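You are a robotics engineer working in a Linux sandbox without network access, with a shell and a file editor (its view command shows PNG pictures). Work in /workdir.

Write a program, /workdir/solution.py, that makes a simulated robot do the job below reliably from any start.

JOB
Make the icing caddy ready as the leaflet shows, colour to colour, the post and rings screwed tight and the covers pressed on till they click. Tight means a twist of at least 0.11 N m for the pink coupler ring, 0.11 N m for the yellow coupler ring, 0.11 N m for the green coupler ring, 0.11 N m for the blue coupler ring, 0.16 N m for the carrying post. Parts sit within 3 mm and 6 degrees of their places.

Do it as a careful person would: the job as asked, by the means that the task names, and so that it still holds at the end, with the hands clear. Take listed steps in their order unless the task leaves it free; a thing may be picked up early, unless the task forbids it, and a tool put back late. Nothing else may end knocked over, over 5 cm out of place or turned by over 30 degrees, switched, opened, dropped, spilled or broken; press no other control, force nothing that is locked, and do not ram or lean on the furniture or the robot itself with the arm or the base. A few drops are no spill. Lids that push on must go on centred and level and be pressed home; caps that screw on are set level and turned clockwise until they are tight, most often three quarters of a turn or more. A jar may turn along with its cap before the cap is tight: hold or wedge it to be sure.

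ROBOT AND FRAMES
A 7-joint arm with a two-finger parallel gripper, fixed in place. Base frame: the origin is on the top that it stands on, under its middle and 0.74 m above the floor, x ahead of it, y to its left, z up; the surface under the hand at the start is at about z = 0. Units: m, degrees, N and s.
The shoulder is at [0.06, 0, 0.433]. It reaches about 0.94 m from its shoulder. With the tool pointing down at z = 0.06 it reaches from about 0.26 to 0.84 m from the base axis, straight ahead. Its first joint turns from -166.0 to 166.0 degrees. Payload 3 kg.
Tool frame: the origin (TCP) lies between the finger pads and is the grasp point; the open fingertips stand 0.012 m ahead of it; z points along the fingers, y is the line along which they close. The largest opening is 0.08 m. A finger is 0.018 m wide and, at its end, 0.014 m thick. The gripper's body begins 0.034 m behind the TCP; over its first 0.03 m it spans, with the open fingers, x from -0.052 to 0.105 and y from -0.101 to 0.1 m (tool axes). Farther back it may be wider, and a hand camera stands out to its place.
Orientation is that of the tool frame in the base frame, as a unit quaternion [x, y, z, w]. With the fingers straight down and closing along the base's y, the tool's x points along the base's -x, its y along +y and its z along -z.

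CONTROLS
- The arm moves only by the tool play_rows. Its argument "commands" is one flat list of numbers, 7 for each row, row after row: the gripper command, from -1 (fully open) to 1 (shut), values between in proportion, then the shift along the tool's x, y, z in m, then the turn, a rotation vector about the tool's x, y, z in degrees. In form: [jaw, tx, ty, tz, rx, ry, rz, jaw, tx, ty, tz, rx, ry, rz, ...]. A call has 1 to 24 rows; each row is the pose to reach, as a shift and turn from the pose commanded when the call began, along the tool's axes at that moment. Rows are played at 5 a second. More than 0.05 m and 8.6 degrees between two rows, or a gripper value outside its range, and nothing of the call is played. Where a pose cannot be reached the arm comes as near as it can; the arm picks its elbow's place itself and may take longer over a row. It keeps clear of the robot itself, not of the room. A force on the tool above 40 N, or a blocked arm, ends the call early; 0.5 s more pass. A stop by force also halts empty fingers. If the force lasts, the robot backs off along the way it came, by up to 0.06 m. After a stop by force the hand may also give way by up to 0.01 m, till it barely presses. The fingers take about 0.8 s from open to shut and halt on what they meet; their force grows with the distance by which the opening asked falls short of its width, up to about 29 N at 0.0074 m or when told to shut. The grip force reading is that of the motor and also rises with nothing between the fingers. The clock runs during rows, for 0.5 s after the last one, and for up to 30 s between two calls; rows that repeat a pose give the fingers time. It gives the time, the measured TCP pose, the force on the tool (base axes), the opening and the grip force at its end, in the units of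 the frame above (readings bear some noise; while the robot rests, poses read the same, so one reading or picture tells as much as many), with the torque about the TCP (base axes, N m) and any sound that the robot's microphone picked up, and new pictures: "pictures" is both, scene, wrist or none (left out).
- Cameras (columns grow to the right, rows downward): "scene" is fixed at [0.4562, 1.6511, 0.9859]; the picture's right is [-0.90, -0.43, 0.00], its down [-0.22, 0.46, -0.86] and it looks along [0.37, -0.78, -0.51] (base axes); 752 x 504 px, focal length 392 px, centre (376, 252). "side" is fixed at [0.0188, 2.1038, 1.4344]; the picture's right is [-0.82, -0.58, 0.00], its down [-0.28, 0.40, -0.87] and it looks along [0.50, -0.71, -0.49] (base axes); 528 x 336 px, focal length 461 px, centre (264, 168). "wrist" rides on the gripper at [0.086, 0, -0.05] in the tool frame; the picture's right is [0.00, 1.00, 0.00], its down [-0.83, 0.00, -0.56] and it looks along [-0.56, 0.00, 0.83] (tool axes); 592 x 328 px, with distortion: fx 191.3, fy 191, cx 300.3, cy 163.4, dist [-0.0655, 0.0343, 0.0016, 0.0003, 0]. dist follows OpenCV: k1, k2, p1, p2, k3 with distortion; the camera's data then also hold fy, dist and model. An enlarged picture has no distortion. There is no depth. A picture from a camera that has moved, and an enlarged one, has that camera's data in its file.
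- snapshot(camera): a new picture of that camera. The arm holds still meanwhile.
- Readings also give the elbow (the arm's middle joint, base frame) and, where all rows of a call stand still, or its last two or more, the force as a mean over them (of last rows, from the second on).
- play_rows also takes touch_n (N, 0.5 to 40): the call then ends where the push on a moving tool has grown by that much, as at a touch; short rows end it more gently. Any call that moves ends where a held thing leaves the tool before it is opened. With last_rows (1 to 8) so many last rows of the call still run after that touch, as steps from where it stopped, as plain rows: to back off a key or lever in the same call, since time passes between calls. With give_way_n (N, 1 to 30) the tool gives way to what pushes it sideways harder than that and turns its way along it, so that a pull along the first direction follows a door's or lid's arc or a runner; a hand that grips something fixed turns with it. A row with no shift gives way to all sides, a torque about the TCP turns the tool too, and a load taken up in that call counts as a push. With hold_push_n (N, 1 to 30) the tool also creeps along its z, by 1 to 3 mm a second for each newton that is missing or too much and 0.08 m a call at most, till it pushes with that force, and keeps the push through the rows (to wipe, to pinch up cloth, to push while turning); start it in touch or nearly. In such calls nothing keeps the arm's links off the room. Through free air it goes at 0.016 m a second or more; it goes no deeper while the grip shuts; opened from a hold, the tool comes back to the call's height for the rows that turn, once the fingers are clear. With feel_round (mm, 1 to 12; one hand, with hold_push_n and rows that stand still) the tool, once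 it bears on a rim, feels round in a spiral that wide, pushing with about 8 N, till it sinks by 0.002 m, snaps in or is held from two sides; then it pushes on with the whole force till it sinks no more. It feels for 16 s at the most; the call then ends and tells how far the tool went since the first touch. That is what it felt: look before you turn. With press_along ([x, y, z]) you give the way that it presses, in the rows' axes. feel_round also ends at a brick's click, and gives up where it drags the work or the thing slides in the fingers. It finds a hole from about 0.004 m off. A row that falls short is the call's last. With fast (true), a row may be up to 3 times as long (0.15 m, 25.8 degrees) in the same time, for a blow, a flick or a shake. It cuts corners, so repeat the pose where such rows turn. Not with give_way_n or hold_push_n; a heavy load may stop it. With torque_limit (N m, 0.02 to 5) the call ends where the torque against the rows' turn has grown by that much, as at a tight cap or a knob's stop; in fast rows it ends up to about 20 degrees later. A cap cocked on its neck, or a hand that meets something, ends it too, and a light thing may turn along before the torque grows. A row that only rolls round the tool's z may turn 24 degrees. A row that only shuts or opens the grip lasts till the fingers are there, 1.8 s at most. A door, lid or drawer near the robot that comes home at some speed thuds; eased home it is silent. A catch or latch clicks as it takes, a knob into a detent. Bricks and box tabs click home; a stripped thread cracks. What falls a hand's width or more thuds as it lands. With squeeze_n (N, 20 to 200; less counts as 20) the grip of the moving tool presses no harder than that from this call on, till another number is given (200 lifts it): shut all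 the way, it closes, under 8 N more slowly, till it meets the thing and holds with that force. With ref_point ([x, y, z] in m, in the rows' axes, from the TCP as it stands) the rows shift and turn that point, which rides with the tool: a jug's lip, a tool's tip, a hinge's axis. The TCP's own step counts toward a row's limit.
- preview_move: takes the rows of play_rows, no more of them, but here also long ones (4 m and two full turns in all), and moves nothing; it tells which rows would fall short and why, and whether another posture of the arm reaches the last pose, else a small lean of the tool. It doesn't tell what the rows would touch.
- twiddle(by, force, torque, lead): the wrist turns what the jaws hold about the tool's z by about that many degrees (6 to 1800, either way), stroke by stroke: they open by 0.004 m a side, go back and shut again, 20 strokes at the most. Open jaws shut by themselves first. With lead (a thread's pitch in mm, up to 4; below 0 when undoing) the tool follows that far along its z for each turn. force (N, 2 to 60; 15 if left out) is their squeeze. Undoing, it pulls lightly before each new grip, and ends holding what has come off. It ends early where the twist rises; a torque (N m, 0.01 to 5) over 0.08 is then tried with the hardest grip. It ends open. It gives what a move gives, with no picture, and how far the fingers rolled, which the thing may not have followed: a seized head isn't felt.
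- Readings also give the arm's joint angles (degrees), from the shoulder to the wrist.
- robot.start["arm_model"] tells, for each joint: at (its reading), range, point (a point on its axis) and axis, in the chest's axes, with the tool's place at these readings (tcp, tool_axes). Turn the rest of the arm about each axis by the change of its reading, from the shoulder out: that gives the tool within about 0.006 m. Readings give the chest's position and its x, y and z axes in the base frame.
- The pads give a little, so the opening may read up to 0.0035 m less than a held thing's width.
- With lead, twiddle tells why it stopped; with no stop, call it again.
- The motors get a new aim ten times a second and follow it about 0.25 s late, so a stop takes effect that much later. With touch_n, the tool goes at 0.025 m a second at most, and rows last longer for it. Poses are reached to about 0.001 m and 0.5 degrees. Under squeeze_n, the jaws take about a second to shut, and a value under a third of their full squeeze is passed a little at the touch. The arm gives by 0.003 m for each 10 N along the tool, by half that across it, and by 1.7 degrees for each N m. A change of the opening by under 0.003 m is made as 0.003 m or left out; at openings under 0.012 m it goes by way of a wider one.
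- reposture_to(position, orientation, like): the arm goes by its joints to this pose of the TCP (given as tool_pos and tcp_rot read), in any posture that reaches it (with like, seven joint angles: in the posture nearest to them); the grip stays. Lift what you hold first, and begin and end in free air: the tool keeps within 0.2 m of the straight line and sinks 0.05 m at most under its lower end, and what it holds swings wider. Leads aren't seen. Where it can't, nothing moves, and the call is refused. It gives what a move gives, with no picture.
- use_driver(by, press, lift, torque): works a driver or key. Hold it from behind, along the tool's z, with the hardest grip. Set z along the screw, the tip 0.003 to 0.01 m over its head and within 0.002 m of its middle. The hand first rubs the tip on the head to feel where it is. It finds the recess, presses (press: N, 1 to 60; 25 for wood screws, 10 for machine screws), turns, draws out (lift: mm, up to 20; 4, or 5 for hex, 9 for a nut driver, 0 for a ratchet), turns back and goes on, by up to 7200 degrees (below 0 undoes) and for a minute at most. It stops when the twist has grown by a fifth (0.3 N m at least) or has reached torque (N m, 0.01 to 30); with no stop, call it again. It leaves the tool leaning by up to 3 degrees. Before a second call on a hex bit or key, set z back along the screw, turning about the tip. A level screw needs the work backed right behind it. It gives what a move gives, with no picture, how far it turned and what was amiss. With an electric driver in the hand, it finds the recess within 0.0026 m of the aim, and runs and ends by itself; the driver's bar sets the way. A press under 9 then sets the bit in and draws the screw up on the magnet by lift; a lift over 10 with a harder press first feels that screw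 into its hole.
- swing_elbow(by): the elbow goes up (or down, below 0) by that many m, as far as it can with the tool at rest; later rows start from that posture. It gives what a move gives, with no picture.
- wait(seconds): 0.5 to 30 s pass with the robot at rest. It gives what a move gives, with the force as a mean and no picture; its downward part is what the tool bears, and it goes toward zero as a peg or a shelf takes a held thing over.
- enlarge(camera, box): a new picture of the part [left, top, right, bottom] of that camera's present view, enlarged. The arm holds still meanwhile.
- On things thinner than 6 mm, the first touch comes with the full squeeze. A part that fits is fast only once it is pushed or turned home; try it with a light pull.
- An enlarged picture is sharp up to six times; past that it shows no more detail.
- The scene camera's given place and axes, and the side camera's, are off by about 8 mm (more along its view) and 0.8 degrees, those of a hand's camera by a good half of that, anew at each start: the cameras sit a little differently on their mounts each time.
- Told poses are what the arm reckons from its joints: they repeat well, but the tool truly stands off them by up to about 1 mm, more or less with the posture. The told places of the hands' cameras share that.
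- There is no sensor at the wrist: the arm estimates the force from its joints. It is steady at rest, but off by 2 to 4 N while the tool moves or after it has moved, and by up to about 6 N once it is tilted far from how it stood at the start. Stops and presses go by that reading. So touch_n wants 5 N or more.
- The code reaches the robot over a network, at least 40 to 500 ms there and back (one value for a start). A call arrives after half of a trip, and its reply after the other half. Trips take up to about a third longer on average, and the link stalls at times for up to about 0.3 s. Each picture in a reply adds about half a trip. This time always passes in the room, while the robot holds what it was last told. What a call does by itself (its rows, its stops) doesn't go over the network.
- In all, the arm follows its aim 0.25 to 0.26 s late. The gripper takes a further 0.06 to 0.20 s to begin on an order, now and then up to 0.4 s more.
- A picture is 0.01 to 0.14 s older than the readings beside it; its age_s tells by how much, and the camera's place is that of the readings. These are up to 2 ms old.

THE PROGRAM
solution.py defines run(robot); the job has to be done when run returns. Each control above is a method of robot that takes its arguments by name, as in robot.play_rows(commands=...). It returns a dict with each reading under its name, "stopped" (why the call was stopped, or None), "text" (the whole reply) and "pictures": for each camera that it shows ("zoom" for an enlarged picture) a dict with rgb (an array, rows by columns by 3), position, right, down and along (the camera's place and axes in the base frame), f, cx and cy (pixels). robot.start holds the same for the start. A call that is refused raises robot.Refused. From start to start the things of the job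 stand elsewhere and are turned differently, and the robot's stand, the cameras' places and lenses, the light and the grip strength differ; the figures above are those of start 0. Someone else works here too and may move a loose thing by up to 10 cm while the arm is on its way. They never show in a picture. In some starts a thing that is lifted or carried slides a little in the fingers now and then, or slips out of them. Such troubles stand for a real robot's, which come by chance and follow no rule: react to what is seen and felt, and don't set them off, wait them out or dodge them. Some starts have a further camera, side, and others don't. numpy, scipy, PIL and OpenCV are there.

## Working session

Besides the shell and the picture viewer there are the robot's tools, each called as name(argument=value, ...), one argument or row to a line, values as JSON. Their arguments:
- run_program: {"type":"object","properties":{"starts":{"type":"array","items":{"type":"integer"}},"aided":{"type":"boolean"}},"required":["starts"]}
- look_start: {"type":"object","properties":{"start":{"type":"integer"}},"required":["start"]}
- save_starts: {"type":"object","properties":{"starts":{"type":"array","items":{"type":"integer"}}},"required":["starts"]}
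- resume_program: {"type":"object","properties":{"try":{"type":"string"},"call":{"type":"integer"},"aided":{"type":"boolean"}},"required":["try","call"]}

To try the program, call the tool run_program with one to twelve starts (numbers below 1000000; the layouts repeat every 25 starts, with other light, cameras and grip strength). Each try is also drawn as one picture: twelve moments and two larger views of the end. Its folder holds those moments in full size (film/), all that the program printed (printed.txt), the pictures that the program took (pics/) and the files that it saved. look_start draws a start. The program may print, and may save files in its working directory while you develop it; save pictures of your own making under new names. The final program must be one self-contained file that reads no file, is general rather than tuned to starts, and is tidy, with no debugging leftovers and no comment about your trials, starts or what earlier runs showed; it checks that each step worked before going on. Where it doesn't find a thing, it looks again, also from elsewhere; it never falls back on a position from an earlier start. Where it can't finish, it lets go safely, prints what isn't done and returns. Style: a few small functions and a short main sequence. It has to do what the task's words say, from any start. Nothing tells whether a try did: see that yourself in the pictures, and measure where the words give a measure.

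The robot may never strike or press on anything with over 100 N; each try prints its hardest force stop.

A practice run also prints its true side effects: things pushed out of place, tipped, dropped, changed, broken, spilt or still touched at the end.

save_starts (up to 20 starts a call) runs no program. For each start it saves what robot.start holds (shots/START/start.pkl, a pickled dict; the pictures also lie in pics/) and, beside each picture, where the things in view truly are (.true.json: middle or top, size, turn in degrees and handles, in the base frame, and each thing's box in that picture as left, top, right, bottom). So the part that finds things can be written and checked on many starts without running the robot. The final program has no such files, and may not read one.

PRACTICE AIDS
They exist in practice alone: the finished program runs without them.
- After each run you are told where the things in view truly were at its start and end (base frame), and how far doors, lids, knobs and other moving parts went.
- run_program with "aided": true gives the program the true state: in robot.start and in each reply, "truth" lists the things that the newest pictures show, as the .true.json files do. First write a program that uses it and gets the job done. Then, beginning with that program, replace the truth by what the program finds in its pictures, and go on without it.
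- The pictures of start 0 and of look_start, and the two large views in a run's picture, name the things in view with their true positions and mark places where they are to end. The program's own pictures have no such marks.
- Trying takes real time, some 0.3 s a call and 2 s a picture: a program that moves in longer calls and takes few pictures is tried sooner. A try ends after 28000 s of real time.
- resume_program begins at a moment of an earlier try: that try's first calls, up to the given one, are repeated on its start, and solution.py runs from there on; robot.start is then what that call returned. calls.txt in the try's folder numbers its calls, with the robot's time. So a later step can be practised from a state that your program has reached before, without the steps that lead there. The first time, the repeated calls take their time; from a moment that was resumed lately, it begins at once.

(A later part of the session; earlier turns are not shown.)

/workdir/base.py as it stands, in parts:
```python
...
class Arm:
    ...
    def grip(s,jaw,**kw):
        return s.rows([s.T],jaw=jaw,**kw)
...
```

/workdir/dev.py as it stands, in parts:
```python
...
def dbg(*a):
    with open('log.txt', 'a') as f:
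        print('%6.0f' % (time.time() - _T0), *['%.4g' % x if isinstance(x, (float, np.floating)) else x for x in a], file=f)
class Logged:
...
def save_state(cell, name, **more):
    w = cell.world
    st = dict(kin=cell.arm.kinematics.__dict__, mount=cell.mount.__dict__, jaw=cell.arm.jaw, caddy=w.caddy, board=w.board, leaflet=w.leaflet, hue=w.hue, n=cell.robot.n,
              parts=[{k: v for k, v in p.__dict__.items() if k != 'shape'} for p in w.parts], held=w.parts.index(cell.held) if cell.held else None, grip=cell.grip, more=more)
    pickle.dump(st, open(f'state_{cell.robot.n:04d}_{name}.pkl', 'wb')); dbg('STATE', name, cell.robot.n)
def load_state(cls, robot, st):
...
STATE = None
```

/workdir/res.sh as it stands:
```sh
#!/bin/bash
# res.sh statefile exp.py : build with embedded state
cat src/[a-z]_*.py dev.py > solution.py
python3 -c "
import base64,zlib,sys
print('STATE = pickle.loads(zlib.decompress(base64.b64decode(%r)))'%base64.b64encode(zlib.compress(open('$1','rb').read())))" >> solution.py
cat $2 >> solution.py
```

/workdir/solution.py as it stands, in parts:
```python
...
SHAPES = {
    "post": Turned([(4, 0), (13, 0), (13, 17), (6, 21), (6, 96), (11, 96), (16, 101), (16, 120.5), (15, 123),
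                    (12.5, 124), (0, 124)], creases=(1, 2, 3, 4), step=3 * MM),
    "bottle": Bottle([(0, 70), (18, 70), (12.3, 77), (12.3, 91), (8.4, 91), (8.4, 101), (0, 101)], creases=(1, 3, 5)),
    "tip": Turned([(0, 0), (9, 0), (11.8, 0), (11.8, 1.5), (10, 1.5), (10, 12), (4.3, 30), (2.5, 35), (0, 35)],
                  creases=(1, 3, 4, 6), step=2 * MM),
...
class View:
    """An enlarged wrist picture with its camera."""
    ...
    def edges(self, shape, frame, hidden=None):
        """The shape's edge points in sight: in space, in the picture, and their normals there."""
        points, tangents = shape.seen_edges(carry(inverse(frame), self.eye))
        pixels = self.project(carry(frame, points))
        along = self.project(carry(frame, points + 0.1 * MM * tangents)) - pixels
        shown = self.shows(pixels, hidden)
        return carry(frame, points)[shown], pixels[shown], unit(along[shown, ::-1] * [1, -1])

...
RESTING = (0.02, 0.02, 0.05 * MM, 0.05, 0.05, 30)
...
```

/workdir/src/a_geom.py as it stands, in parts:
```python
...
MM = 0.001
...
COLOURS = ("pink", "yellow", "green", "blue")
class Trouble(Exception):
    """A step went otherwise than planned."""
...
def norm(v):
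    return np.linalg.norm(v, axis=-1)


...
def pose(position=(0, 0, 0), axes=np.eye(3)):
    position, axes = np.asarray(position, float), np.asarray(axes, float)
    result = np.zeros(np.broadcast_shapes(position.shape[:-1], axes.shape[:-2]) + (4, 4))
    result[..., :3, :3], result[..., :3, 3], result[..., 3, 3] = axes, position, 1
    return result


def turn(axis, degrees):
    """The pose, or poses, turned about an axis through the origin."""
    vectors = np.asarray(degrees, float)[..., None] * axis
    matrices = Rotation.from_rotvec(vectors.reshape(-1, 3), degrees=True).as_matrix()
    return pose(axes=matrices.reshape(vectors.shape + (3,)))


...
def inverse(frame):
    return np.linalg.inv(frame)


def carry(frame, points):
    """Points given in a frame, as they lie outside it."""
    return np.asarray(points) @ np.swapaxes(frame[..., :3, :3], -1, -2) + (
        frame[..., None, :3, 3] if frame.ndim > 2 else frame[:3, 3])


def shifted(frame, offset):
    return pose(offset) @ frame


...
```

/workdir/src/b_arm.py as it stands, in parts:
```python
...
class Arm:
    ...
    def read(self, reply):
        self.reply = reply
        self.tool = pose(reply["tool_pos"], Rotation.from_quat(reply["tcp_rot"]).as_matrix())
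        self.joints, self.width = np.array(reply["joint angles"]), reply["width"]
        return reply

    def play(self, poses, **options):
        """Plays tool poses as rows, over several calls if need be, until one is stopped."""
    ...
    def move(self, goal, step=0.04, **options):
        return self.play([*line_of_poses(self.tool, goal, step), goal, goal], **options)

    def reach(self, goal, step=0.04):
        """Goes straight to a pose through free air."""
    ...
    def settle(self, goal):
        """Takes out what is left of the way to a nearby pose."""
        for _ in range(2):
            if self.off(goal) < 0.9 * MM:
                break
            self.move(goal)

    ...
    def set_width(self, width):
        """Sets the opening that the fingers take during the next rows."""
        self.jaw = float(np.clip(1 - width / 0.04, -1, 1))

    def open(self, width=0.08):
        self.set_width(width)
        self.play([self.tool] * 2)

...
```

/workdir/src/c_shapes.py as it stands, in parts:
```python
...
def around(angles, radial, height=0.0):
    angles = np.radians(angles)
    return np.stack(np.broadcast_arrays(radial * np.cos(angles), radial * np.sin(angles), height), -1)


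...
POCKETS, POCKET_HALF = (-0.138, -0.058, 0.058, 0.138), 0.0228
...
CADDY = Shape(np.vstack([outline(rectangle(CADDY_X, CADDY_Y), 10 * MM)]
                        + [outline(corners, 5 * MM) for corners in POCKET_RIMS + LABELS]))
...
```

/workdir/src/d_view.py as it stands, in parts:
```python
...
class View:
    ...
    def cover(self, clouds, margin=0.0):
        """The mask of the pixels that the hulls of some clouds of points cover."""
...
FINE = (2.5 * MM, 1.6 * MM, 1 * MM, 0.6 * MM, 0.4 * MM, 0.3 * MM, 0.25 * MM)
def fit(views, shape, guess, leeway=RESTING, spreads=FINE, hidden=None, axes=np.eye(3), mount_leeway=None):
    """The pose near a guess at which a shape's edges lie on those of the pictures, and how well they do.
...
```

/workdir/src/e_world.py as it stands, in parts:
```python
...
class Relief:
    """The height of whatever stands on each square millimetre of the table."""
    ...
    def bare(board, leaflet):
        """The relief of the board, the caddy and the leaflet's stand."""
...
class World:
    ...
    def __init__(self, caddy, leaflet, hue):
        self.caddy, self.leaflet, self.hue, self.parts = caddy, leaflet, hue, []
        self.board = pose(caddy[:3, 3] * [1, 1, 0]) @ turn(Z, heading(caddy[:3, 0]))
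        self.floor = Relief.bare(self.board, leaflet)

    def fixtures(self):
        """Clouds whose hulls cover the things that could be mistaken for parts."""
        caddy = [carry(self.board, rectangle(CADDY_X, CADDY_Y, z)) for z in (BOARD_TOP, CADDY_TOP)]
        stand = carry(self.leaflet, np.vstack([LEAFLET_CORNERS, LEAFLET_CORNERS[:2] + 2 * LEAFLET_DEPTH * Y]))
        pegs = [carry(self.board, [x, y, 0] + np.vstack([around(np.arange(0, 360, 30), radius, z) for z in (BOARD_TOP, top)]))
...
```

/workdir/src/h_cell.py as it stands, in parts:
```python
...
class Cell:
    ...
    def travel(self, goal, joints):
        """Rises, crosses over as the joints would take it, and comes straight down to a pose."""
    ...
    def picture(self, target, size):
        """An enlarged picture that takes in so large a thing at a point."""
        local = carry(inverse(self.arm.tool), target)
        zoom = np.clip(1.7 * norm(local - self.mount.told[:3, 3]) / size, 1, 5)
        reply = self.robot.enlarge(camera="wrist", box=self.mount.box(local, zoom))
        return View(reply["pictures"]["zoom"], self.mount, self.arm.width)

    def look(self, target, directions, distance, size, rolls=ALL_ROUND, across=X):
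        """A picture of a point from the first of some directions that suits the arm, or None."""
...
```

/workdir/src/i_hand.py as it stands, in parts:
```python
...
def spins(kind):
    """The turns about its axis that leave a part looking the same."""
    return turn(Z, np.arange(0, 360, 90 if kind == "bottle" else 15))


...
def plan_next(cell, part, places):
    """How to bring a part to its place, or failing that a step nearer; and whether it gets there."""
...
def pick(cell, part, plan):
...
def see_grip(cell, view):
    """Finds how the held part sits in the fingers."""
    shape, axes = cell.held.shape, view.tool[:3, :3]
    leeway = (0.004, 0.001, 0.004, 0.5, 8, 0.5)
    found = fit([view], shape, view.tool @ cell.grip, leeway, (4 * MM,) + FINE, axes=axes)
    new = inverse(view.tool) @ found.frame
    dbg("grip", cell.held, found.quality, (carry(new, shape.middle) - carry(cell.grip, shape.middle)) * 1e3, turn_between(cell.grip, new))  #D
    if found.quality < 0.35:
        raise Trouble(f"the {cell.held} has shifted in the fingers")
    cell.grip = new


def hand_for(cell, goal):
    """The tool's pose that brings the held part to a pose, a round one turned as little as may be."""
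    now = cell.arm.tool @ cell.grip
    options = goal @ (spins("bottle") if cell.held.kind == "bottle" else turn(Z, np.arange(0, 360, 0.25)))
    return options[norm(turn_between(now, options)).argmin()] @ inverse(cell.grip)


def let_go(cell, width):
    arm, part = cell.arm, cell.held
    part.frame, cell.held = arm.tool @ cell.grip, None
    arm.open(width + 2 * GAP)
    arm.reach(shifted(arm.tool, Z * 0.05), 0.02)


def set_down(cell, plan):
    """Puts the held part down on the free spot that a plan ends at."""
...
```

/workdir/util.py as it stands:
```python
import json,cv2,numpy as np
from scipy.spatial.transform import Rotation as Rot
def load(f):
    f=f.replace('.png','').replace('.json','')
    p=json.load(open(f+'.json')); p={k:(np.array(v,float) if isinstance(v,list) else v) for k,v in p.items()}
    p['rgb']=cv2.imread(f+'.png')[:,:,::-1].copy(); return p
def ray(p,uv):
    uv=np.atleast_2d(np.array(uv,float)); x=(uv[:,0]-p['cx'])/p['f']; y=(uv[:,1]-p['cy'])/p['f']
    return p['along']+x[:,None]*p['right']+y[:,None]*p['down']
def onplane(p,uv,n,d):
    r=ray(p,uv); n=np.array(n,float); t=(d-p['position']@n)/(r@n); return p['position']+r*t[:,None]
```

resume_program(
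  try="009_start0",
  call=109,
)

```text
start 0: the program ran to its end; ended at 322 s after 39 calls; force stops 0; side effects: none; picture: runs/012_start0/film.png
truly, at the start (base frame, m): pink icing bottle middle [0.823, 0.088, 0.065], turned -41.0 degrees; star piping tip middle [0.568, 0.435, 0.032], turned 21.0 degrees; yellow icing bottle middle [0.621, 0.047, 0.065], turned 122.0 degrees; star piping tip middle [0.6, 0.378, 0.032], turned -112.0 degrees; green icing bottle middle [0.728, 0.049, 0.065], turned -98.0 degrees; star piping tip middle [0.859, 0.221, 0.008], turned -45.0 degrees; blue icing bottle middle [0.55, 0.098, 0.065], turned -13.0 degrees; star piping tip middle [0.542, 0.474, 0.032], turned -160.0 degrees; pink coupler ring middle [0.439, 0.204, 0.023], turned 44.0 degrees; pink tip cover middle [0.471, 0.529, 0.028], turned -119.0 degrees; yellow coupler ring middle [0.24, 0.551, 0.023], turned -15.0 degrees; yellow tip cover middle [0.328, 0.337, 0.028], turned -72.0 degrees; green coupler ring middle [0.392, 0.646, 0.023], turned 88.0 degrees; green tip cover middle [0.392, 0.26, 0.028], turned -100.0 degrees; blue coupler ring middle [0.147, 0.44, 0.017], turned -48.0 degrees; blue tip cover middle [0.255, 0.428, 0.028], turned -89.0 degrees
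truly, at the end (base frame, m): pink icing bottle middle [0.823, 0.088, 0.065], turned -41.0 degrees; star piping tip middle [0.568, 0.435, 0.032], turned 21.0 degrees; yellow icing bottle middle [0.621, 0.047, 0.065], turned 122.0 degrees; star piping tip middle [0.6, 0.378, 0.032], turned -112.0 degrees; green icing bottle middle [0.728, 0.049, 0.065], turned -98.0 degrees; star piping tip middle [0.859, 0.221, 0.008], turned -45.0 degrees; blue icing bottle middle [0.55, 0.098, 0.065], turned -13.0 degrees; star piping tip middle [0.542, 0.474, 0.032], turned -160.0 degrees; pink coupler ring middle [0.439, 0.204, 0.023], turned 44.0 degrees; pink tip cover middle [0.465, 0.53, 0.028], turned 170.0 degrees; yellow coupler ring middle [0.24, 0.551, 0.023], turned -15.0 degrees; yellow tip cover middle [0.325, 0.331, 0.028], turned -111.0 degrees; green coupler ring middle [0.392, 0.646, 0.023], turned 88.0 degrees; green tip cover middle [0.385, 0.259, 0.028], turned -171.0 degrees; blue coupler ring middle [0.147, 0.44, 0.017], turned -48.0 degrees; blue tip cover middle [0.249, 0.426, 0.028], turned -153.0 degrees
```

```bash
cd /workdir && cat runs/012_start0/log.txt | cut -c1-400 | tail -24
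```

```text
    69 #126 play 15r j1.00 [0. 0. 0.] [   0.    0. -130.] {'torque_limit': 0.25} -> t286.8 [505.2 271.5 163.3] F [-1.3, -1.4, -0.3] T [-0.08, 0.12, -0.17] w30.8 q [ 68  29 -33 130  34  29  61] 
    71 #127 play 2r j-0.05 [-0.  0.  0.] [-0. -0.  0.]  -> t288.2 [505.1 272.4 164.3] F [0.6, -0.7, 1.0] T [0.07, 0.19, -0.12] w41.8 q [ 68  29 -33 130  34  29  61] mean force: [0.52, -1.29, -0.51]
    72 #128 play 10r j-0.05 [-0.2 -0.9  0.9] [ -0.4   0.  129.8]  -> t291.0 [503.9 271.9 162.8] F [1.1, -0.7, 0.9] T [0.08, 0.04, -0.06] w41.8 q [  20   24   10  132  -12   24 -137] 
    75 #129 play 3r j1.00 [0. 0. 0.] [-0. -0. -0.]  -> t292.7 [503.9 271.7 162.7] F [1.5, -0.5, 0.9] T [0.03, -0.01, -0.04] w30.8 q [  20   24   10  132  -12   24 -137] mean force: [1.48, -0.3, 1.04]
    86 #130 play 15r j1.00 [0. 0. 0.] [  -0.   -0. -130.] {'torque_limit': 0.25} -> t296.5 [505.  270.9 162.2] F [2.8, -0.8, 0.6] T [-0.12, 0.09, 0.1] w30.6 q [ 68  30 -34 131  33  28  61] 
    87 #131 play 2r j-0.05 [0. 0. 0.] [0. 0. 0.]  -> t297.9 [504.7 271.8 163.1] F [0.0, 0.5, -0.5] T [-0.06, 0.07, -0.11] w41.6 q [ 69  30 -34 131  33  28  61] mean force: [0.67, 0.2, -1.0]
    89 #132 play 10r j-0.05 [ 0.  -0.2  0.5] [  0.3   0.6 130.4]  -> t300.6 [504.7 271.3 162.7] F [2.4, -0.1, 1.2] T [-0.01, 0.33, -0.18] w41.6 q [  19   24   11  132  -12   24 -138] 
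    92 #133 play 3r j1.00 [0. 0. 0.] [-0. -0. -0.]  -> t302.2 [504.6 271.4 162.6] F [2.1, 0.1, 0.5] T [-0.01, 0.31, -0.19] w30.6 q [  19   24   11  132  -11   24 -138] mean force: [2.06, 0.11, 0.51]
    94 #134 play 15r j1.00 [0. 0. 0.] [  -0.   -0. -130.] {'torque_limit': 0.25} -> t303.4 [504.8 271.3 162.6] F [2.5, -0.2, -1.4] T [-0.05, 0.22, -0.25] w30.8 q [  22   24    8  132   -9   24 -130] stopped in row 2: the torque grew by the amount asked; the commanded pose is now the measured one
    96 #135 play 2r j1.00 [ 0.  0. -0.] [-0.  0.  3.]  -> t304.5 [504.8 271.4 162.6] F [0.3, 0.2, -0.5] T [-0.03, 0.08, 0.16] w30.6 q [  22   24    8  132   -8   24 -128] 
    99 #136 play 2r j1.00 [0. 0. 0.] [-0.  0.  3.]  -> t305.7 [504.8 271.4 162.6] F [0.8, 0.3, 0.2] T [0.06, 0.1, 0.16] w30.6 q [  23   24    8  132   -8   24 -126] 
   102 #137 play 2r j1.00 [0. 0. 0.] [-0. -0.  3.]  -> t306.8 [504.8 271.4 162.6] F [1.0, 2.0, 0.3] T [-0.23, 0.13, 0.17] w30.6 q [  24   24    7  132   -7   24 -123] 
   104 #138 play 2r j1.00 [-0.  0.  0.] [-0. -0.  3.]  -> t308.0 [504.8 271.4 162.6] F [0.6, -1.2, -0.2] T [0.14, 0.04, 0.43] w30.6 q [  24   24    7  132   -7   24 -121] 
   107 #139 play 2r j1.00 [-0.  0.  0.] [0. 0. 3.]  -> t309.2 [504.9 271.4 162.6] F [0.4, -1.2, 0.1] T [0.09, 0.11, 0.34] w30.8 q [  25   24    6  132   -6   24 -118] 
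   109 #140 play 2r j1.00 [0. 0. 0.] [-0. -0.  3.]  -> t310.4 [504.8 271.5 162.6] F [1.2, 0.2, 0.1] T [-0.11, 0.1, 0.33] w30.8 q [  25   24    6  132   -6   24 -115] 
   112 #141 play 2r j1.00 [-0. -0.  0.] [ 0. -0.  3.]  -> t311.5 [504.7 271.5 162.6] F [1.5, 0.1, 1.5] T [0.01, 0.21, 0.21] w30.8 q [  26   24    5  132   -5   24 -113] 
   114 #142 play 2r j1.00 [0. 0. 0.] [0. 0. 3.]  -> t312.7 [504.8 271.4 162.7] F [1.9, -0.2, 0.5] T [0.03, 0.15, 0.17] w30.6 q [  26   24    4  132   -5   24 -110] 
   117 #143 play 3r j1.00 [ 0.  0. -0.] [-0.  0. 10.]  -> t314.1 [504.5 271.7 162.8] F [2.6, 1.4, 0.4] T [-0.05, 0.27, 0.3] w30.8 q [  28   24    3  132   -3   24 -101] 
   120 #144 play 3r j1.00 [-0. -0.  0.] [ 0.  0. 10.]  -> t315.4 [504.7 271.6 162.8] F [0.4, 2.4, -0.9] T [-0.02, 0.09, 0.22] w30.6 q [ 30  24   1 132  -1  24 -92] 
   123 #145 play 3r j1.00 [0. 0. 0.] [-0.  0. 10.]  -> t316.8 [504.9 271.4 162.9] F [1.2, 1.9, -0.3] T [-0.2, 0.05, 0.23] w30.8 q [ 32  24   0 132   0  24 -84] 
   126 #146 play 3r j1.00 [-0.  0.  0.] [-0.  0. 10.]  -> t318.1 [504.8 271.8 163. ] F [1.8, 1.3, 0.1] T [-0.14, 0.21, 0.33] w30.6 q [ 34  24  -2 132   2  24 -75] 
   129 #147 play 3r j1.00 [0. 0. 0.] [ 0.  0. 10.]  -> t319.5 [504.9 271.5 163.1] F [1.3, 1.0, 0.7] T [-0.18, 0.22, 0.11] w30.8 q [ 36  24  -4 132   4  24 -66] 
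   132 #148 play 3r j1.00 [0. 0. 0.] [ 0.  0. 10.]  -> t320.9 [504.9 271.6 163.1] F [-1.3, -1.9, 3.4] T [0.08, -0.16, 0.46] w30.6 q [ 38  24  -6 132   6  24 -58] 
   134 #149 play 2r j-0.05 [-0.  0.  0.] [0. 0. 0.]  -> t322.3 [504.7 271.6 162.8] F [-1.2, -1.1, 1.3] T [0.15, -0.03, -0.06] w41.6 q [ 38  24  -6 132   6  24 -57] mean force: [-0.91, -1.23, 1.55]
```

```bash
cd /workdir
python3 - <<'E'
import json,glob,collections
c=collections.Counter()
for f in glob.glob('shots/*/pics/*.true.json'):
    d=json.load(open(f))
    d=d if isinstance(d,list) else d.get('things',d)
    for x in d: c[x['name']]+=1
print(c)
E
cat > src/j_seat.py <<'E'


# ---------------------------------------------------------------- putting parts in their places

# For each kind: how high its foot ends above the caddy's top, how far above that it first meets
# what it goes on, and how far above that it rests before it is screwed or pressed home.
Seat = collections.namedtuple("Seat", "height entry rest")
SEATS = {kind: Seat(*np.multiply(sizes, MM)) for kind, sizes in {
    "post": (0, 14, 5), "bottle": (-24, 24, 0), "tip": (67, 10, 0), "ring": (54, 48, 6), "cover": (72, 30, 3)}.items()}


def home_of(world, kind, colour):
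    """Where a kind of part ends at a colour's pocket, or the post on its stud."""
    return world.caddy @ pose([world.pockets.get(colour, 0), 0, SEATS[kind].height])


def masked(view, parts):
    return view.cover([carry(part.frame, cloud) for part in parts for cloud in part.shape.hulls], MM)


def see_home(cell, view, kind, colour):
    """A part's home as a picture shows it: by the caddy's edges, and by the bottle if it goes on one."""
    world = cell.world
    placed = [part for part in world.parts if part.place or part is cell.held]
    found = fit([view], CADDY, world.caddy, (2 * MM, 2 * MM, MM, 0.05, 0.05, 0.2), FINE[1:], [masked(view, placed)])
    dbg("caddy", found.quality, (found.frame - world.caddy)[:3, 3] * 1e3)  #D
    error = found.frame @ inverse(world.caddy)
    if kind in ("post", "bottle"):
        return error @ home_of(world, kind, colour)
    bottle = world.placed("bottle", colour)
    others = [part for part in placed if part is cell.held or part.place == colour and part is not bottle]
    found = fit([view], bottle.shape, error @ bottle.frame, (MM, MM, 0.2 * MM, 0.2, 0.2, 2), FINE[1:], [masked(view, others)])
    dbg("bottle", found.quality, (found.frame - error @ bottle.frame)[:3, 3] * 1e3)  #D
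    return found.frame @ pose(Z * (SEATS[kind].height - SEATS["bottle"].height))


def lower_onto(cell, plan, colour):
    """Lines the held part up over its home and lowers it till it rests there."""
    arm, part = cell.arm, cell.held
    seat = SEATS[part.kind]
    cell.travel(shifted(plan.put.hand, Z * (seat.entry - seat.rest + 0.014)), plan.put.joints)
    view = cell.picture(carry(arm.tool @ cell.grip, np.zeros(3)), part.shape.length + 0.08)
    see_grip(cell, view)
    home = see_home(cell, view, part.kind, colour)
    hand = hand_for(cell, home)
    arm.reach(shifted(hand, Z * (seat.entry + 0.005)))
    arm.settle(shifted(hand, Z * (seat.entry + 0.005)))
    dbg("before", ((arm.tool @ cell.grip)[:3, 3] - home[:3, 3]) * 1e3)  #D
    arm.move(shifted(hand, -Z * 0.008), 0.003, touch_n=7)
    dbg("touch", ((arm.tool @ cell.grip)[:3, 3] - home[:3, 3]) * 1e3)  #D
    if (arm.tool - hand)[2, 3] > seat.rest + 4 * MM:
        arm.play([arm.tool] * 3, hold_push_n=8, feel_round=4, press_along=(-arm.tool[2, :3]).tolist())
        dbg("felt", ((arm.tool @ cell.grip)[:3, 3] - home[:3, 3]) * 1e3)  #D
    if (arm.tool - hand)[2, 3] > seat.rest + 4 * MM:
        raise Trouble(f"the {part} did not go into its place")
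E
python3 - <<'E'
s=open('src/e_world.py').read()
s=s.replace('''        self.floor = Relief.bare(self.board, leaflet)
''','''        self.floor = Relief.bare(self.board, leaflet)
        self.pockets = dict(zip(COLOURS, POCKETS))

    def placed(self, kind, place):
        return next((part for part in self.parts if (part.kind, part.place) == (kind, place)), None)
''')
open('src/e_world.py','w').write(s)
s=open('src/i_hand.py').read()
s=s.replace('''    cell.grip = new
''','''    cell.grip, cell.held.frame = new, found.frame
''')
open('src/i_hand.py','w').write(s)
E
cat > exp7.py <<'E'

def bring(cell, part, place):
    while True:
        plan, there = plan_next(cell, part, place @ spins(part.kind))
        dbg('plan', part, there, plan.cost, plan.grip.tilt, plan.grip.width)
        pick(cell, part, plan)
        if there: return plan
        set_down(cell, plan)
        save_state(cell, 'staged')

def run(robot):
    robot = Logged(robot)
    cell = load_state(Cell, robot, STATE); W, arm = cell.world, cell.arm
    robot.n = 148
    post = cell.held; arm.jaw = -0.05
    let_go(cell, 0.032); post.frame = W.caddy.copy(); post.place = 'stud'
    for colour in ('blue', 'yellow'):
        part = [p for p in W.parts if p.kind == 'bottle' and p.colour == colour][0]
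        plan = bring(cell, part, home_of(W, 'bottle', colour))
        lower_onto(cell, plan, colour)
        let_go(cell, plan.grip.width); part.place = colour
        cell.picture(part.middle + Z * 0.02, 0.12)
        arm.play([arm.tool])
        save_state(cell, 'bottle')
E
./res.sh runs/009_start0/state_0110_turned.pkl exp7.py; tail -3 runs/012_start0/calls.txt
```

```text
Counter({'star piping tip': 153, 'pink icing bottle': 39, 'yellow icing bottle': 39, 'green icing bottle': 39, 'blue icing bottle': 39, 'pink coupler ring': 39, 'pink tip cover': 39, 'yellow coupler ring': 39, 'yellow tip cover': 39, 'green coupler ring': 39, 'green tip cover': 39, 'blue coupler ring': 39, 'blue tip cover': 39, 'carrying post': 3})
146 319.5 s play_rows
147 320.9 s play_rows
148 322.3 s play_rows
```

resume_program(
  try="012_start0",
  call=148,
)

```text
start 0: the program ran to its end; ended at 399 s after 40 calls; force stops 0; side effects: none; picture: runs/013_start0/film.png
truly, at the start (base frame, m): pink icing bottle middle [0.823, 0.088, 0.065], turned -41.0 degrees; star piping tip middle [0.568, 0.435, 0.032], turned 21.0 degrees; yellow icing bottle middle [0.621, 0.047, 0.065], turned 122.0 degrees; star piping tip middle [0.6, 0.378, 0.032], turned -112.0 degrees; green icing bottle middle [0.728, 0.049, 0.065], turned -98.0 degrees; star piping tip middle [0.859, 0.221, 0.008], turned -45.0 degrees; blue icing bottle middle [0.55, 0.098, 0.065], turned -13.0 degrees; star piping tip middle [0.542, 0.474, 0.032], turned -160.0 degrees; pink coupler ring middle [0.439, 0.204, 0.023], turned 44.0 degrees; pink tip cover middle [0.471, 0.529, 0.028], turned -119.0 degrees; yellow coupler ring middle [0.24, 0.551, 0.023], turned -15.0 degrees; yellow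 tip cover middle [0.328, 0.337, 0.028], turned -72.0 degrees; green coupler ring middle [0.392, 0.646, 0.023], turned 88.0 degrees; green tip cover middle [0.392, 0.26, 0.028], turned -100.0 degrees; blue coupler ring middle [0.147, 0.44, 0.017], turned -48.0 degrees; blue tip cover middle [0.255, 0.428, 0.028], turned -89.0 degrees
truly, at the end (base frame, m): pink icing bottle middle [0.823, 0.088, 0.065], turned -41.0 degrees; star piping tip middle [0.568, 0.435, 0.032], turned 21.0 degrees; yellow icing bottle middle [0.547, 0.23, 0.075], turned 135.0 degrees; star piping tip middle [0.6, 0.378, 0.032], turned -112.0 degrees; green icing bottle middle [0.728, 0.049, 0.065], turned -98.0 degrees; star piping tip middle [0.859, 0.221, 0.008], turned -45.0 degrees; blue icing bottle middle [0.407, 0.37, 0.075], turned 45.0 degrees; star piping tip middle [0.542, 0.474, 0.032], turned -160.0 degrees; pink coupler ring middle [0.439, 0.204, 0.023], turned 44.0 degrees; pink tip cover middle [0.465, 0.53, 0.028], turned 170.0 degrees; yellow coupler ring middle [0.24, 0.551, 0.023], turned -15.0 degrees; yellow tip cover middle [0.325, 0.331, 0.028], turned -111.0 degrees; green coupler ring middle [0.392, 0.646, 0.023], turned 88.0 degrees; green tip cover middle [0.385, 0.259, 0.028], turned -171.0 degrees; blue coupler ring middle [0.147, 0.44, 0.017], turned -48.0 degrees; blue tip cover middle [0.249, 0.426, 0.028], turned -153.0 degrees
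```

```bash
cd /workdir && cat runs/013_start0/log.txt | cut -c1-400; cat runs/013_start0/printed.txt
```

```text
   134 #149 play 2r j-0.10 [0. 0. 0.] [ 0.  0. -0.]  -> t323.8 [504.7 271.6 162.8] F [-1.3, -1.0, 1.4] T [0.14, -0.04, -0.06] w44.6 q [ 38  24  -6 132   6  24 -57] mean force: [-1.17, -1.03, 1.37]
   135 #150 play 5r j-0.10 [  0.   0. -50.] [ 0.  0. -0.]  -> t325.5 [504.6 271.5 212.9] F [-0.5, -0.2, -1.4] T [0.11, -0.01, -0.12] w44.6 q [ 38  17  -6 133   4  30 -55] mean force: [-0.58, -0.18, -0.99]
   141 plan blue bottle True 1.075 0 0.0246
   148 #151 play 9r j0.08 [168.  -62.9  55.4] [-0.  0.  8.]  -> t333.5 [550.4  97.6 157.3] F [1.2, 1.7, 0.6] T [-0.22, 0.08, -0.04] w36.5 q [ 22  23 -10 136  11  22 -73] 
   149 #152 play 3r j0.08 [-0.4  0.1 -0.2] [0.1 0.1 0.1]  -> t334.9 [550.4  97.9 157.3] F [1.1, 1.5, 0.6] T [-0.21, 0.08, -0.04] w36.5 q [ 22  23 -10 136  11  22 -73] mean force: [1.19, 1.59, 0.6]
   150 #153 pic
   150 refit blue bottle 0.6473 22.01 [-0.1911 -0.3212 -0.0042]
   151 #154 play 3r j0.08 [ 0.3  0.1 24.8] [ 0.1  0.1 -1. ]  -> t336.7 [550.2  98.2 132. ] F [0.7, 1.2, 2.1] T [-0.07, 0.17, -0.15] w36.5 q [ 21  27  -8 135  11  18 -74] mean force: [0.61, 0.76, 0.71]
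   152 #155 play 3r j0.08 [ 0.5 -0.1 29.5] [-0.1 -0.1 -0.1] {'touch_n': 9} -> t339.0 [550.8  97.5 102.6] F [0.8, -1.3, -0.6] T [0.08, 0.11, 0.0] w36.5 q [ 20  32  -6 134  12  15 -75] mean force: [1.01, -0.41, -0.95]
   153 #156 play 3r j0.08 [-0.1  0.6  0.1] [-0.1 -0.1 -0.1]  -> t340.4 [550.1  98.  102.5] F [2.3, 0.9, 0.4] T [-0.14, 0.22, -0.11] w36.5 q [ 20  32  -6 134  12  15 -75] mean force: [1.24, -0.62, 0.24]
   155 #157 play 3r j1.00 [ 0. -0.  0.] [-0.  0. -0.]  -> t342.2 [550.2  97.8 102.9] F [2.0, 0.3, 2.6] T [-0.07, 0.12, -0.16] w24.7 q [ 20  32  -6 134  12  15 -75] mean force: [2.0, 0.51, 1.99]
   161 #158 play 19r j1.00 [-233.6  198.8  -56. ] [ -0.   -0.1 -57.7]  -> t346.8 [407.  369.7 158.4] F [0.3, -0.5, -2.0] T [0.09, -0.03, -0.08] w23.6 q [ 43  23   3 135  -3  22 -86] 
   162 #159 play 3r j1.00 [ 0.7 -0.5  9. ] [0.  0.  0.2]  -> t348.2 [407.7 368.4 150.2] F [0.7, 1.3, -1.5] T [-0.16, 0.09, -0.2] w23.6 q [ 43  24   3 135  -4  21 -86] mean force: [0.92, 1.17, -1.37]
   162 #160 pic
   162 grip blue bottle 0.8266 [-3.0935 -0.4484  6.4307] [-0.0997  1.0619 -0.0309]
   162 caddy 0.9405 [-0.4472 -0.7086  0.2998]
   164 #161 play 3r j1.00 [3.3 0.4 3.1] [ 0.2 -1.1  0.2]  -> t350.0 [409.7 366.4 147.3] F [0.6, 1.6, -1.2] T [-0.31, 0.06, -0.11] w23.6 q [ 41  25   4 135  -2  20 -88] mean force: [0.72, 1.53, -1.02]
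   165 #162 play 3r j1.00 [0.5 0.4 0.2] [-0.2  0.2 -0.2]  -> t351.4 [410.1 365.4 146.7] F [1.0, 0.9, -0.5] T [-0.15, 0.19, -0.09] w23.6 q [ 41  25   4 135  -2  20 -88] mean force: [0.98, 0.93, -0.44]
   166 #163 play 3r j1.00 [-0.5 -0.1 -0.4] [-0.2  0.2 -0.2]  -> t352.7 [409.6 366.4 147.3] F [0.7, -0.3, -2.3] T [-0.01, 0.16, -0.1] w23.6 q [ 42  25   4 135  -3  20 -87] mean force: [0.62, -0.34, -2.24]
   166 before [ 0.0598  0.226  29.2037]
   171 #164 play 15r j1.00 [ 1.1  0.3 37.2] [ 0.1 -0.3  0.2] {'touch_n': 7} -> t356.2 [409.8 366.6 115.1] F [1.5, 0.8, -0.4] T [-0.1, 0.18, -0.06] w23.8 q [ 42  30   4 133  -3  17 -87] stopped in row 14: the force on the tool changed by as much as was asked; the commanded pose now lies on the row's line, as far along as the tool got
   171 touch [-0.0184  0.7463 -2.9799]
   174 #165 play 2r j0.08 [0. 0. 0.] [-0. -0.  0.]  -> t357.6 [409.8 366.6 115.1] F [1.6, 0.9, -0.5] T [-0.11, 0.2, -0.06] w36.5 q [ 42  30   4 133  -3  17 -87] mean force: [1.75, 0.84, -0.42]
   175 #166 play 5r j0.08 [ -0.9  -0.1 -50. ] [-0. -0.  0.]  -> t359.4 [410.  366.3 165. ] F [0.9, -0.5, -1.1] T [0.01, 0.19, -0.15] w36.5 q [ 40  22   5 136  -3  22 -87] mean force: [0.96, -0.35, -0.87]
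   175 #167 pic
   176 #168 play 1r j0.08 [0. 0. 0.] [-0. -0.  0.]  -> t360.8 [410.  366.3 164.9] F [1.0, -0.4, -1.1] T [0.01, 0.2, -0.15] w36.5 q [ 40  22   5 136  -3  22 -87] mean force: [0.93, -0.44, -1.06]
   176 STATE bottle 168
   177 plan yellow bottle True 1.831 -7.5 0.0246
   181 #169 play 24r j0.08 [223.1   8.4 -42.5] [ -3.7  -3.  122. ]  -> t367.5 [562.5 202.4 203.9] F [1.3, 1.1, 0.9] T [-0.04, 0.13, -0.13] w36.5 q [ 39  22 -17 128  20  34  -7] 
   184 #170 play 18r j0.08 [ -23.3 -168.2   32.4] [-3.3  1.1 86. ]  -> t371.9 [620.8  46.5 157.6] F [1.4, -0.3, 1.2] T [-0.06, 0.12, -0.09] w36.5 q [ 35  35 -31 120  42  38  47] 
   185 #171 play 3r j0.08 [-0.1  0.3  0.1] [-0.3 -0.   0.2]  -> t373.3 [620.8  46.5 157.5] F [1.8, -0.4, 1.7] T [-0.01, 0.15, -0.09] w36.5 q [ 35  35 -31 120  42  38  47] mean force: [1.74, -0.47, 1.72]
   185 #172 pic
   186 refit yellow bottle 0.5482 23.27 [ 0.2242 -0.0716 -0.0026]
   187 #173 play 3r j0.08 [-3.4  0.6 24.8] [-0.3  0.1  0.4]  -> t375.5 [622.1  46.3 132.9] F [-0.5, 1.7, 0.3] T [-0.24, -0.02, -0.06] w36.5 q [ 33  38 -28 119  45  36  45] mean force: [-0.05, 1.47, 0.31]
   189 #174 play 3r j0.08 [-3.6 -0.8 30.2] [ 0.2 -0.  -0. ] {'touch_n': 9} -> t377.9 [620.7  46.2 102.3] F [-0.7, 2.2, 1.9] T [-0.31, 0.05, -0.12] w36.5 q [ 31  42 -25 117  47  34  43] mean force: [-0.52, 2.01, 1.74]
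   190 #175 play 3r j0.08 [ 0.1  0.7 -0.2] [ 0.3 -0.2 -0. ]  -> t379.3 [621.5  46.9 102.3] F [0.6, -0.3, 1.1] T [-0.09, 0.12, -0.14] w36.5 q [ 31  42 -26 117  47  34  44] mean force: [0.63, -0.33, 1.0]
   191 #176 play 3r j0.08 [-0.4 -0.3 -0.2] [-0.2  0.  -0.1]  -> t380.6 [621.6  46.9 102.4] F [0.6, -0.2, 1.0] T [-0.09, 0.12, -0.14] w36.5 q [ 31  42 -26 117  47  34  44] mean force: [0.6, -0.32, 1.03]
   193 #177 play 3r j1.00 [0. 0. 0.] [-0. -0.  0.]  -> t382.2 [622.2  46.  103.3] F [0.6, 0.0, 2.0] T [-0.08, 0.08, -0.1] w24.7 q [ 31  42 -26 117  46  34  44] mean force: [0.54, -0.08, 1.82]
   197 #178 play 10r j1.00 [203.9 -19.9 -29.6] [  1.6   0.1 -13.2]  -> t385.1 [546.4 231.3 157.3] F [0.8, -0.7, -1.9] T [0.02, 0.14, -0.09] w23.8 q [ 52  30 -25 126  38  33  56] 
   198 #179 play 3r j1.00 [-1.7 -0.4  7.7] [-0.2  0.2 -0.4]  -> t386.5 [545.8 230.2 149.5] F [0.2, 0.4, -1.1] T [0.04, 0.01, -0.11] w23.8 q [ 50  31 -24 126  40  32  54] mean force: [0.33, 1.09, -0.88]
   199 #180 pic
   199 grip yellow bottle 0.5605 [ 1.9548 -0.1825  0.4775] [-0.0156 -0.303   0.1339]
   199 caddy 0.9375 [-0.1358  0.0461  0.0976]
   201 #181 play 3r j1.00 [-3.3  0.7  8.4] [0.3 0.1 0.1]  -> t388.3 [547.8 228.3 141.5] F [1.9, 2.0, 0.1] T [-0.21, 0.34, -0.14] w23.8 q [ 49  32 -23 125  41  31  53] mean force: [1.83, 1.73, -0.26]
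   202 #182 play 3r j1.00 [ 0.4 -0.   0.8] [0.2 0.1 0. ]  -> t389.7 [548.1 229.7 140.4] F [1.2, 0.9, -0.2] T [-0.06, 0.14, -0.1] w23.8 q [ 50  32 -23 125  40  32  54] mean force: [1.08, 0.48, 0.06]
   204 #183 play 3r j1.00 [-0.6 -1.  -0.4] [-0.3  0.  -0.1]  -> t391.0 [547.5 228.2 141. ] F [2.1, 1.7, -1.1] T [-0.05, 0.25, -0.04] w23.8 q [ 49  32 -23 125  41  31  53] mean force: [2.28, 1.54, -1.11]
   204 before [ 0.3414 -0.4845 29.2799]
   209 #184 play 15r j1.00 [-4.6  0.1 37. ] [0.2 0.1 0. ] {'touch_n': 7} -> t394.1 [547.4 229.  114.8] F [2.1, 0.0, 0.8] T [0.04, 0.29, 0.01] w23.8 q [ 47  36 -20 124  43  29  51] stopped in row 11: the force on the tool changed by as much as was asked; the commanded pose now lies on the row's line, as far along as the tool got
   209 touch [-0.0008  0.2503  3.0816]
   211 #185 play 2r j0.08 [ 0.  0. -0.] [-0. -0. -0.]  -> t395.4 [547.3 228.9 114.7] F [2.6, 0.1, 0.3] T [0.08, 0.27, 0.02] w36.7 q [ 47  36 -20 124  43  29  51] mean force: [2.54, 0.05, 0.27]
   212 #186 play 5r j0.08 [  6.7   0.  -49.5] [-0. -0. -0.]  -> t397.2 [547.2 228.7 164.6] F [1.1, 0.0, -0.9] T [0.04, 0.26, -0.07] w36.7 q [ 50  29 -25 126  38  33  56] mean force: [0.95, -0.34, -0.62]
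   213 #187 pic
   214 #188 play 1r j0.08 [ 0. -0.  0.] [-0. -0. -0.]  -> t398.6 [547.2 228.6 164.6] F [1.1, 0.0, -0.9] T [0.04, 0.25, -0.07] w36.7 q [ 50  29 -25 126  38  33  56] mean force: [1.16, -0.02, -0.9]
   214 STATE bottle 188
```

```bash
cd /workdir && ls runs/013_start0/pics; cat > ov.py <<'E'
from solution import *
import util, pickle, glob
def state(path):
    return load_state(Cell,None,pickle.load(open(path,'rb')))
def view(cell,path,width):
    return View(util.load(path),cell.mount,width)
def image(v,k=2):
    return cv2.resize(np.clip(v.rgb[:,:,::-1],0,255).astype(np.uint8),None,fx=k,fy=k,interpolation=cv2.INTER_CUBIC)
def draw(im,v,shape,frame,col=(0,0,255),k=2):
    _,px,_=v.edges(shape,frame)
    for q in px: cv2.circle(im,tuple(((q+0.5)*k*8-4).astype(int)),8,col,-1,cv2.LINE_AA,3)
def sheet(ims,cols=2,path='tmp/a.png'):
    while len(ims)%cols: ims.append(ims[0]*0)
    cv2.imwrite(path,np.vstack([np.hstack(ims[i:i+cols]) for i in range(0,len(ims),cols)]))
E
cat > t6.py <<'E'
from ov import *
cell=state('runs/013_start0/state_0188_bottle.pkl')
fs=sorted(glob.glob('runs/013_start0/pics/*.png'))
vs=[view(cell,f,w) for f,w in zip(fs,(.0365,.0236,.0365,.0365,.0238,.0367))]
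B=SHAPES['bottle']; W=cell.world
ims=[]
for i in (1,2,4,5):
    v=vs[i]; im=image(v)
    col='blue' if i<3 else 'yellow'
    if i in (2,5):
        fr=W.caddy@pose([W.pockets[col],0,-0.022]); fr=fit([v],B,fr,RESTING,FINE).frame
    else:
        fr=pose(v.tool[:3,3]-Z*0.0887,W.caddy[:3,:3])
    draw(im,v,B,fr); ims.append(im)
sheet(ims)
E
python3 t6.py
```

```text
190_zoom.json
190_zoom.png
198_zoom.json
198_zoom.png
206_zoom.json
206_zoom.png
211_zoom.json
211_zoom.png
220_zoom.json
220_zoom.png
228_zoom.json
228_zoom.png
```

View /workdir/tmp/a.png

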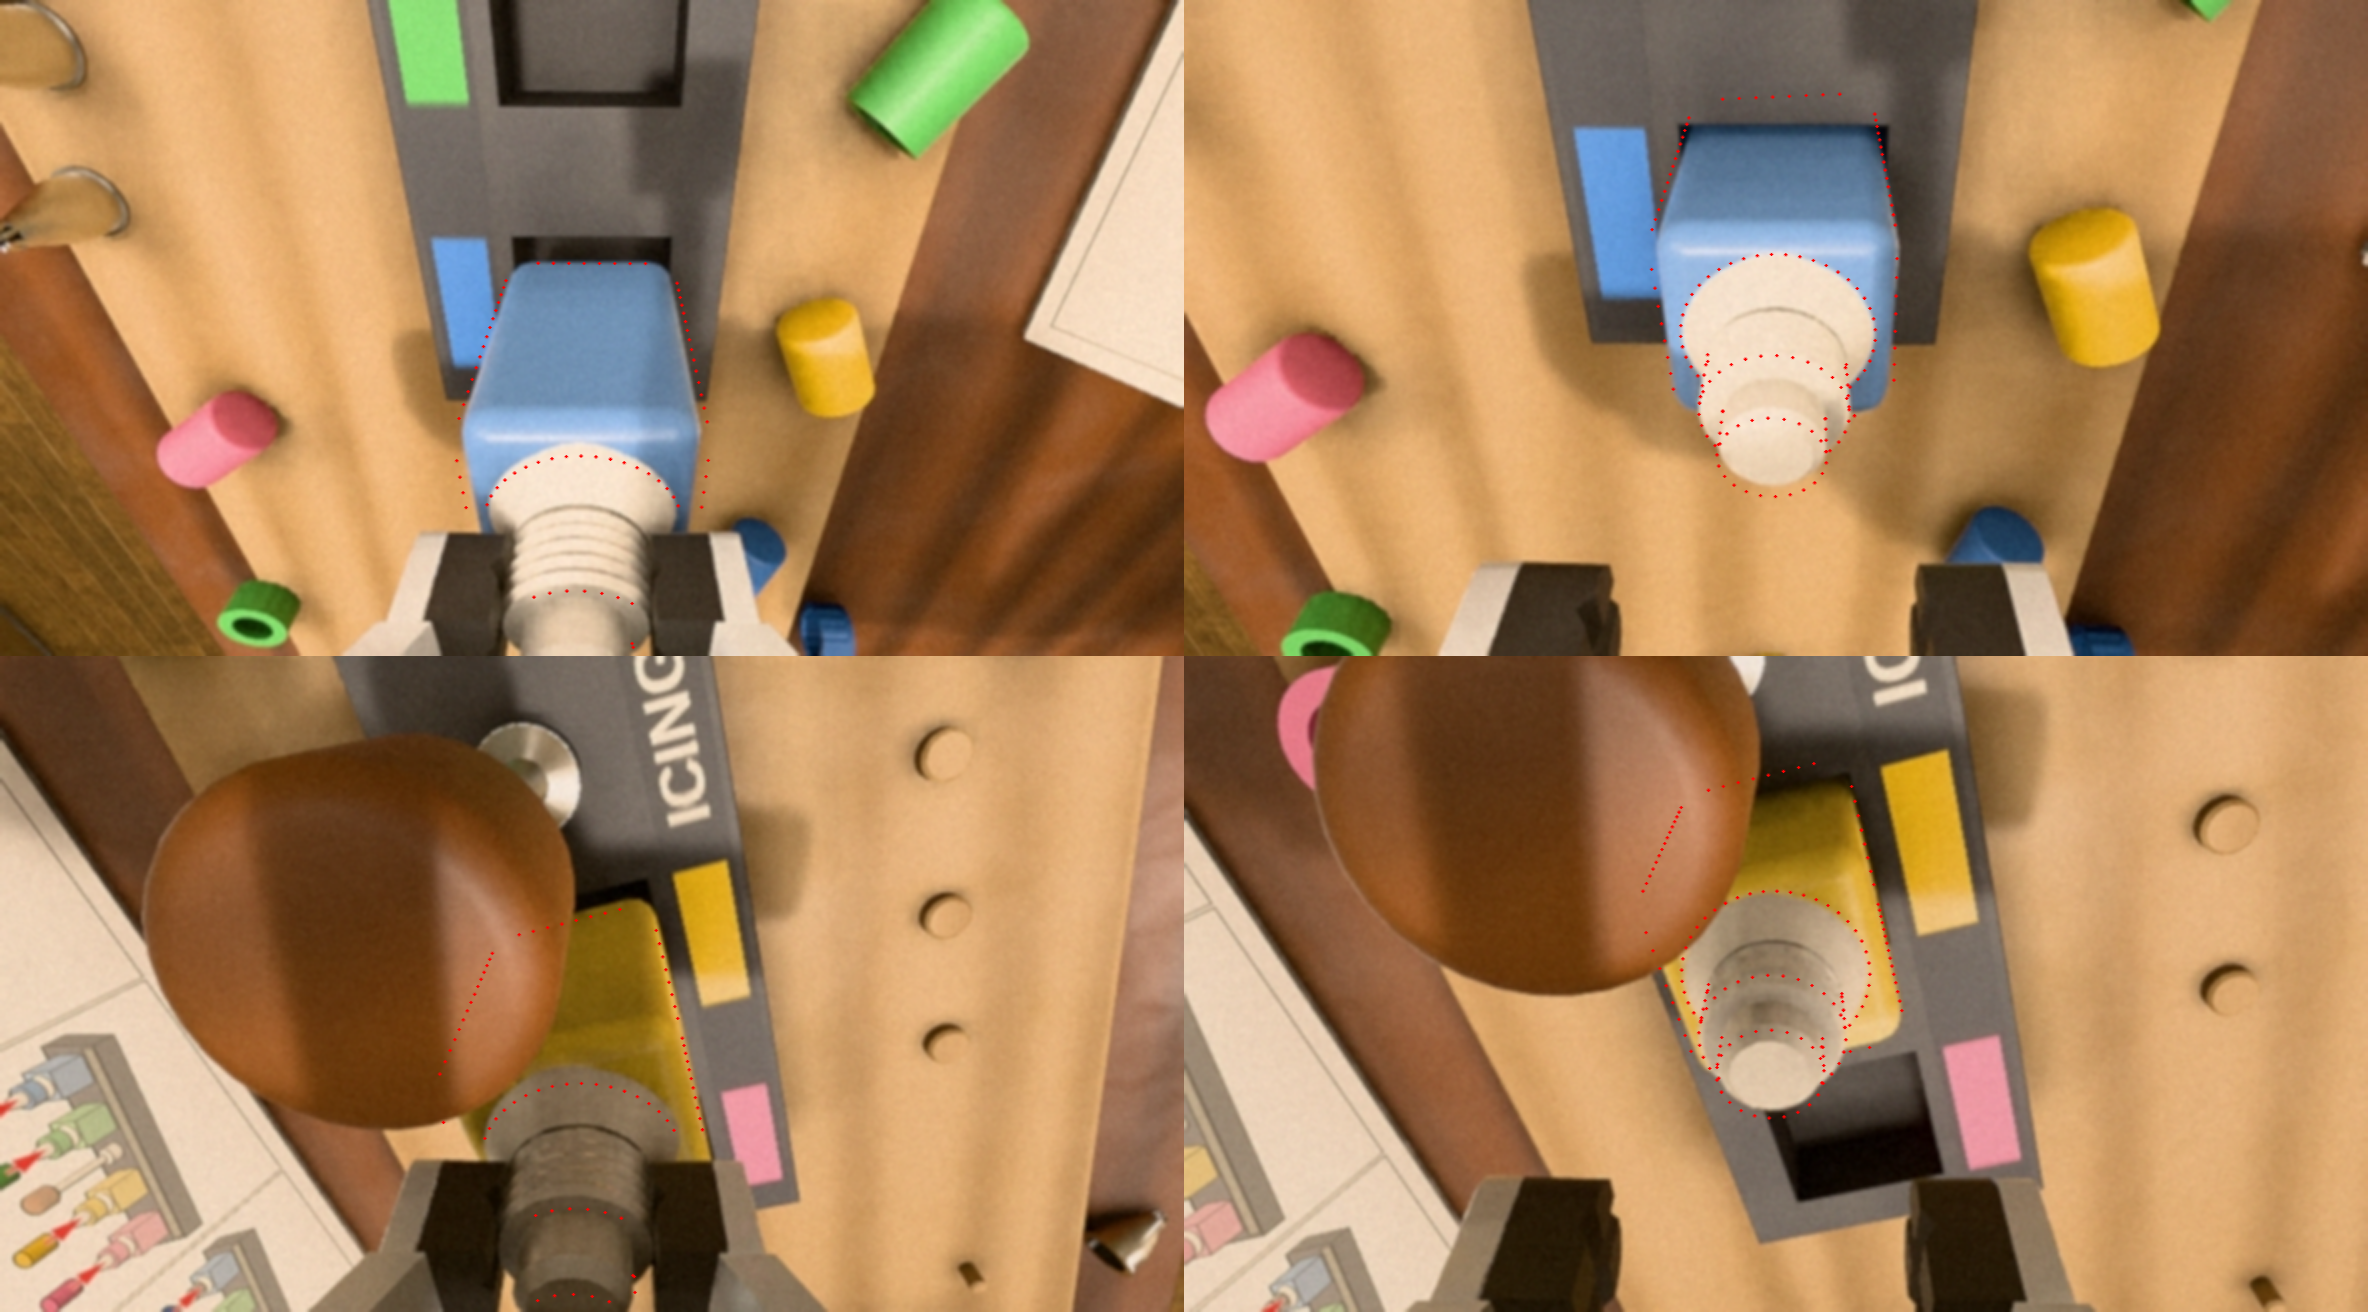

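```bash
cd /workdir
sed -i 's/"bottle": (-24, 24, 0), "tip": (67, 10, 0), "ring": (54, 48, 6), "cover": (72, 30, 3)/"bottle": (-22, 22, 0), "tip": (69, 10, 0), "ring": (56, 48, 6), "cover": (74, 30, 3)/' src/j_seat.py
cat > exp8.py <<'E'

def run(robot):
    robot = Logged(robot)
    cell = load_state(Cell, robot, STATE); W, arm = cell.world, cell.arm
    arm.set_width(0.08)
    for p in W.parts:
        if p.place in COLOURS: p.frame = home_of(W, 'bottle', p.place) @ turn(Z, 0)
    get = lambda k, c: [p for p in W.parts if p.kind == k and p.colour == c]
    shots = []
    tip = min(get('tip', None), key=lambda p: norm(p.middle - [0.542, 0.474, 0]))
    for name, part, up, size in (('neck', get('bottle', 'blue')[0], 0.035, 0.06), ('bottle', get('bottle', 'green')[0], 0, 0.125), ('tip', tip, 0, 0.055),
                           ('cover', get('cover', 'pink')[0], 0, 0.06), ('ring', get('ring', 'yellow')[0], 0, 0.055)):
        for az, slant, dist in ((0, 1.8, 0.17), (70, 0.9, 0.15), (140, 1.5, 0.17), (210, 0.8, 0.26), (280, 1.6, 0.17), (200, 0.1, 0.15)):
            dirs = [Z + s * around(az + d, 1) for s in (slant, slant * 0.7) for d in (0, 15, -15)]
            v = cell.look(part.middle + Z * up, dirs, dist + 0.03 * (name == 'bottle'), size)
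            if v: shots.append((name, part.frame, v.told, v.focal, v.centre, v.rgb.astype(np.float16)))
            dbg(name, az, v is not None)
    pickle.dump(shots, open('shots.pkl', 'wb'))
E
./res.sh runs/013_start0/state_0188_bottle.pkl exp8.py; tail -2 runs/013_start0/calls.txt
```

```text
187 397.5 s enlarge
188 398.6 s play_rows
```

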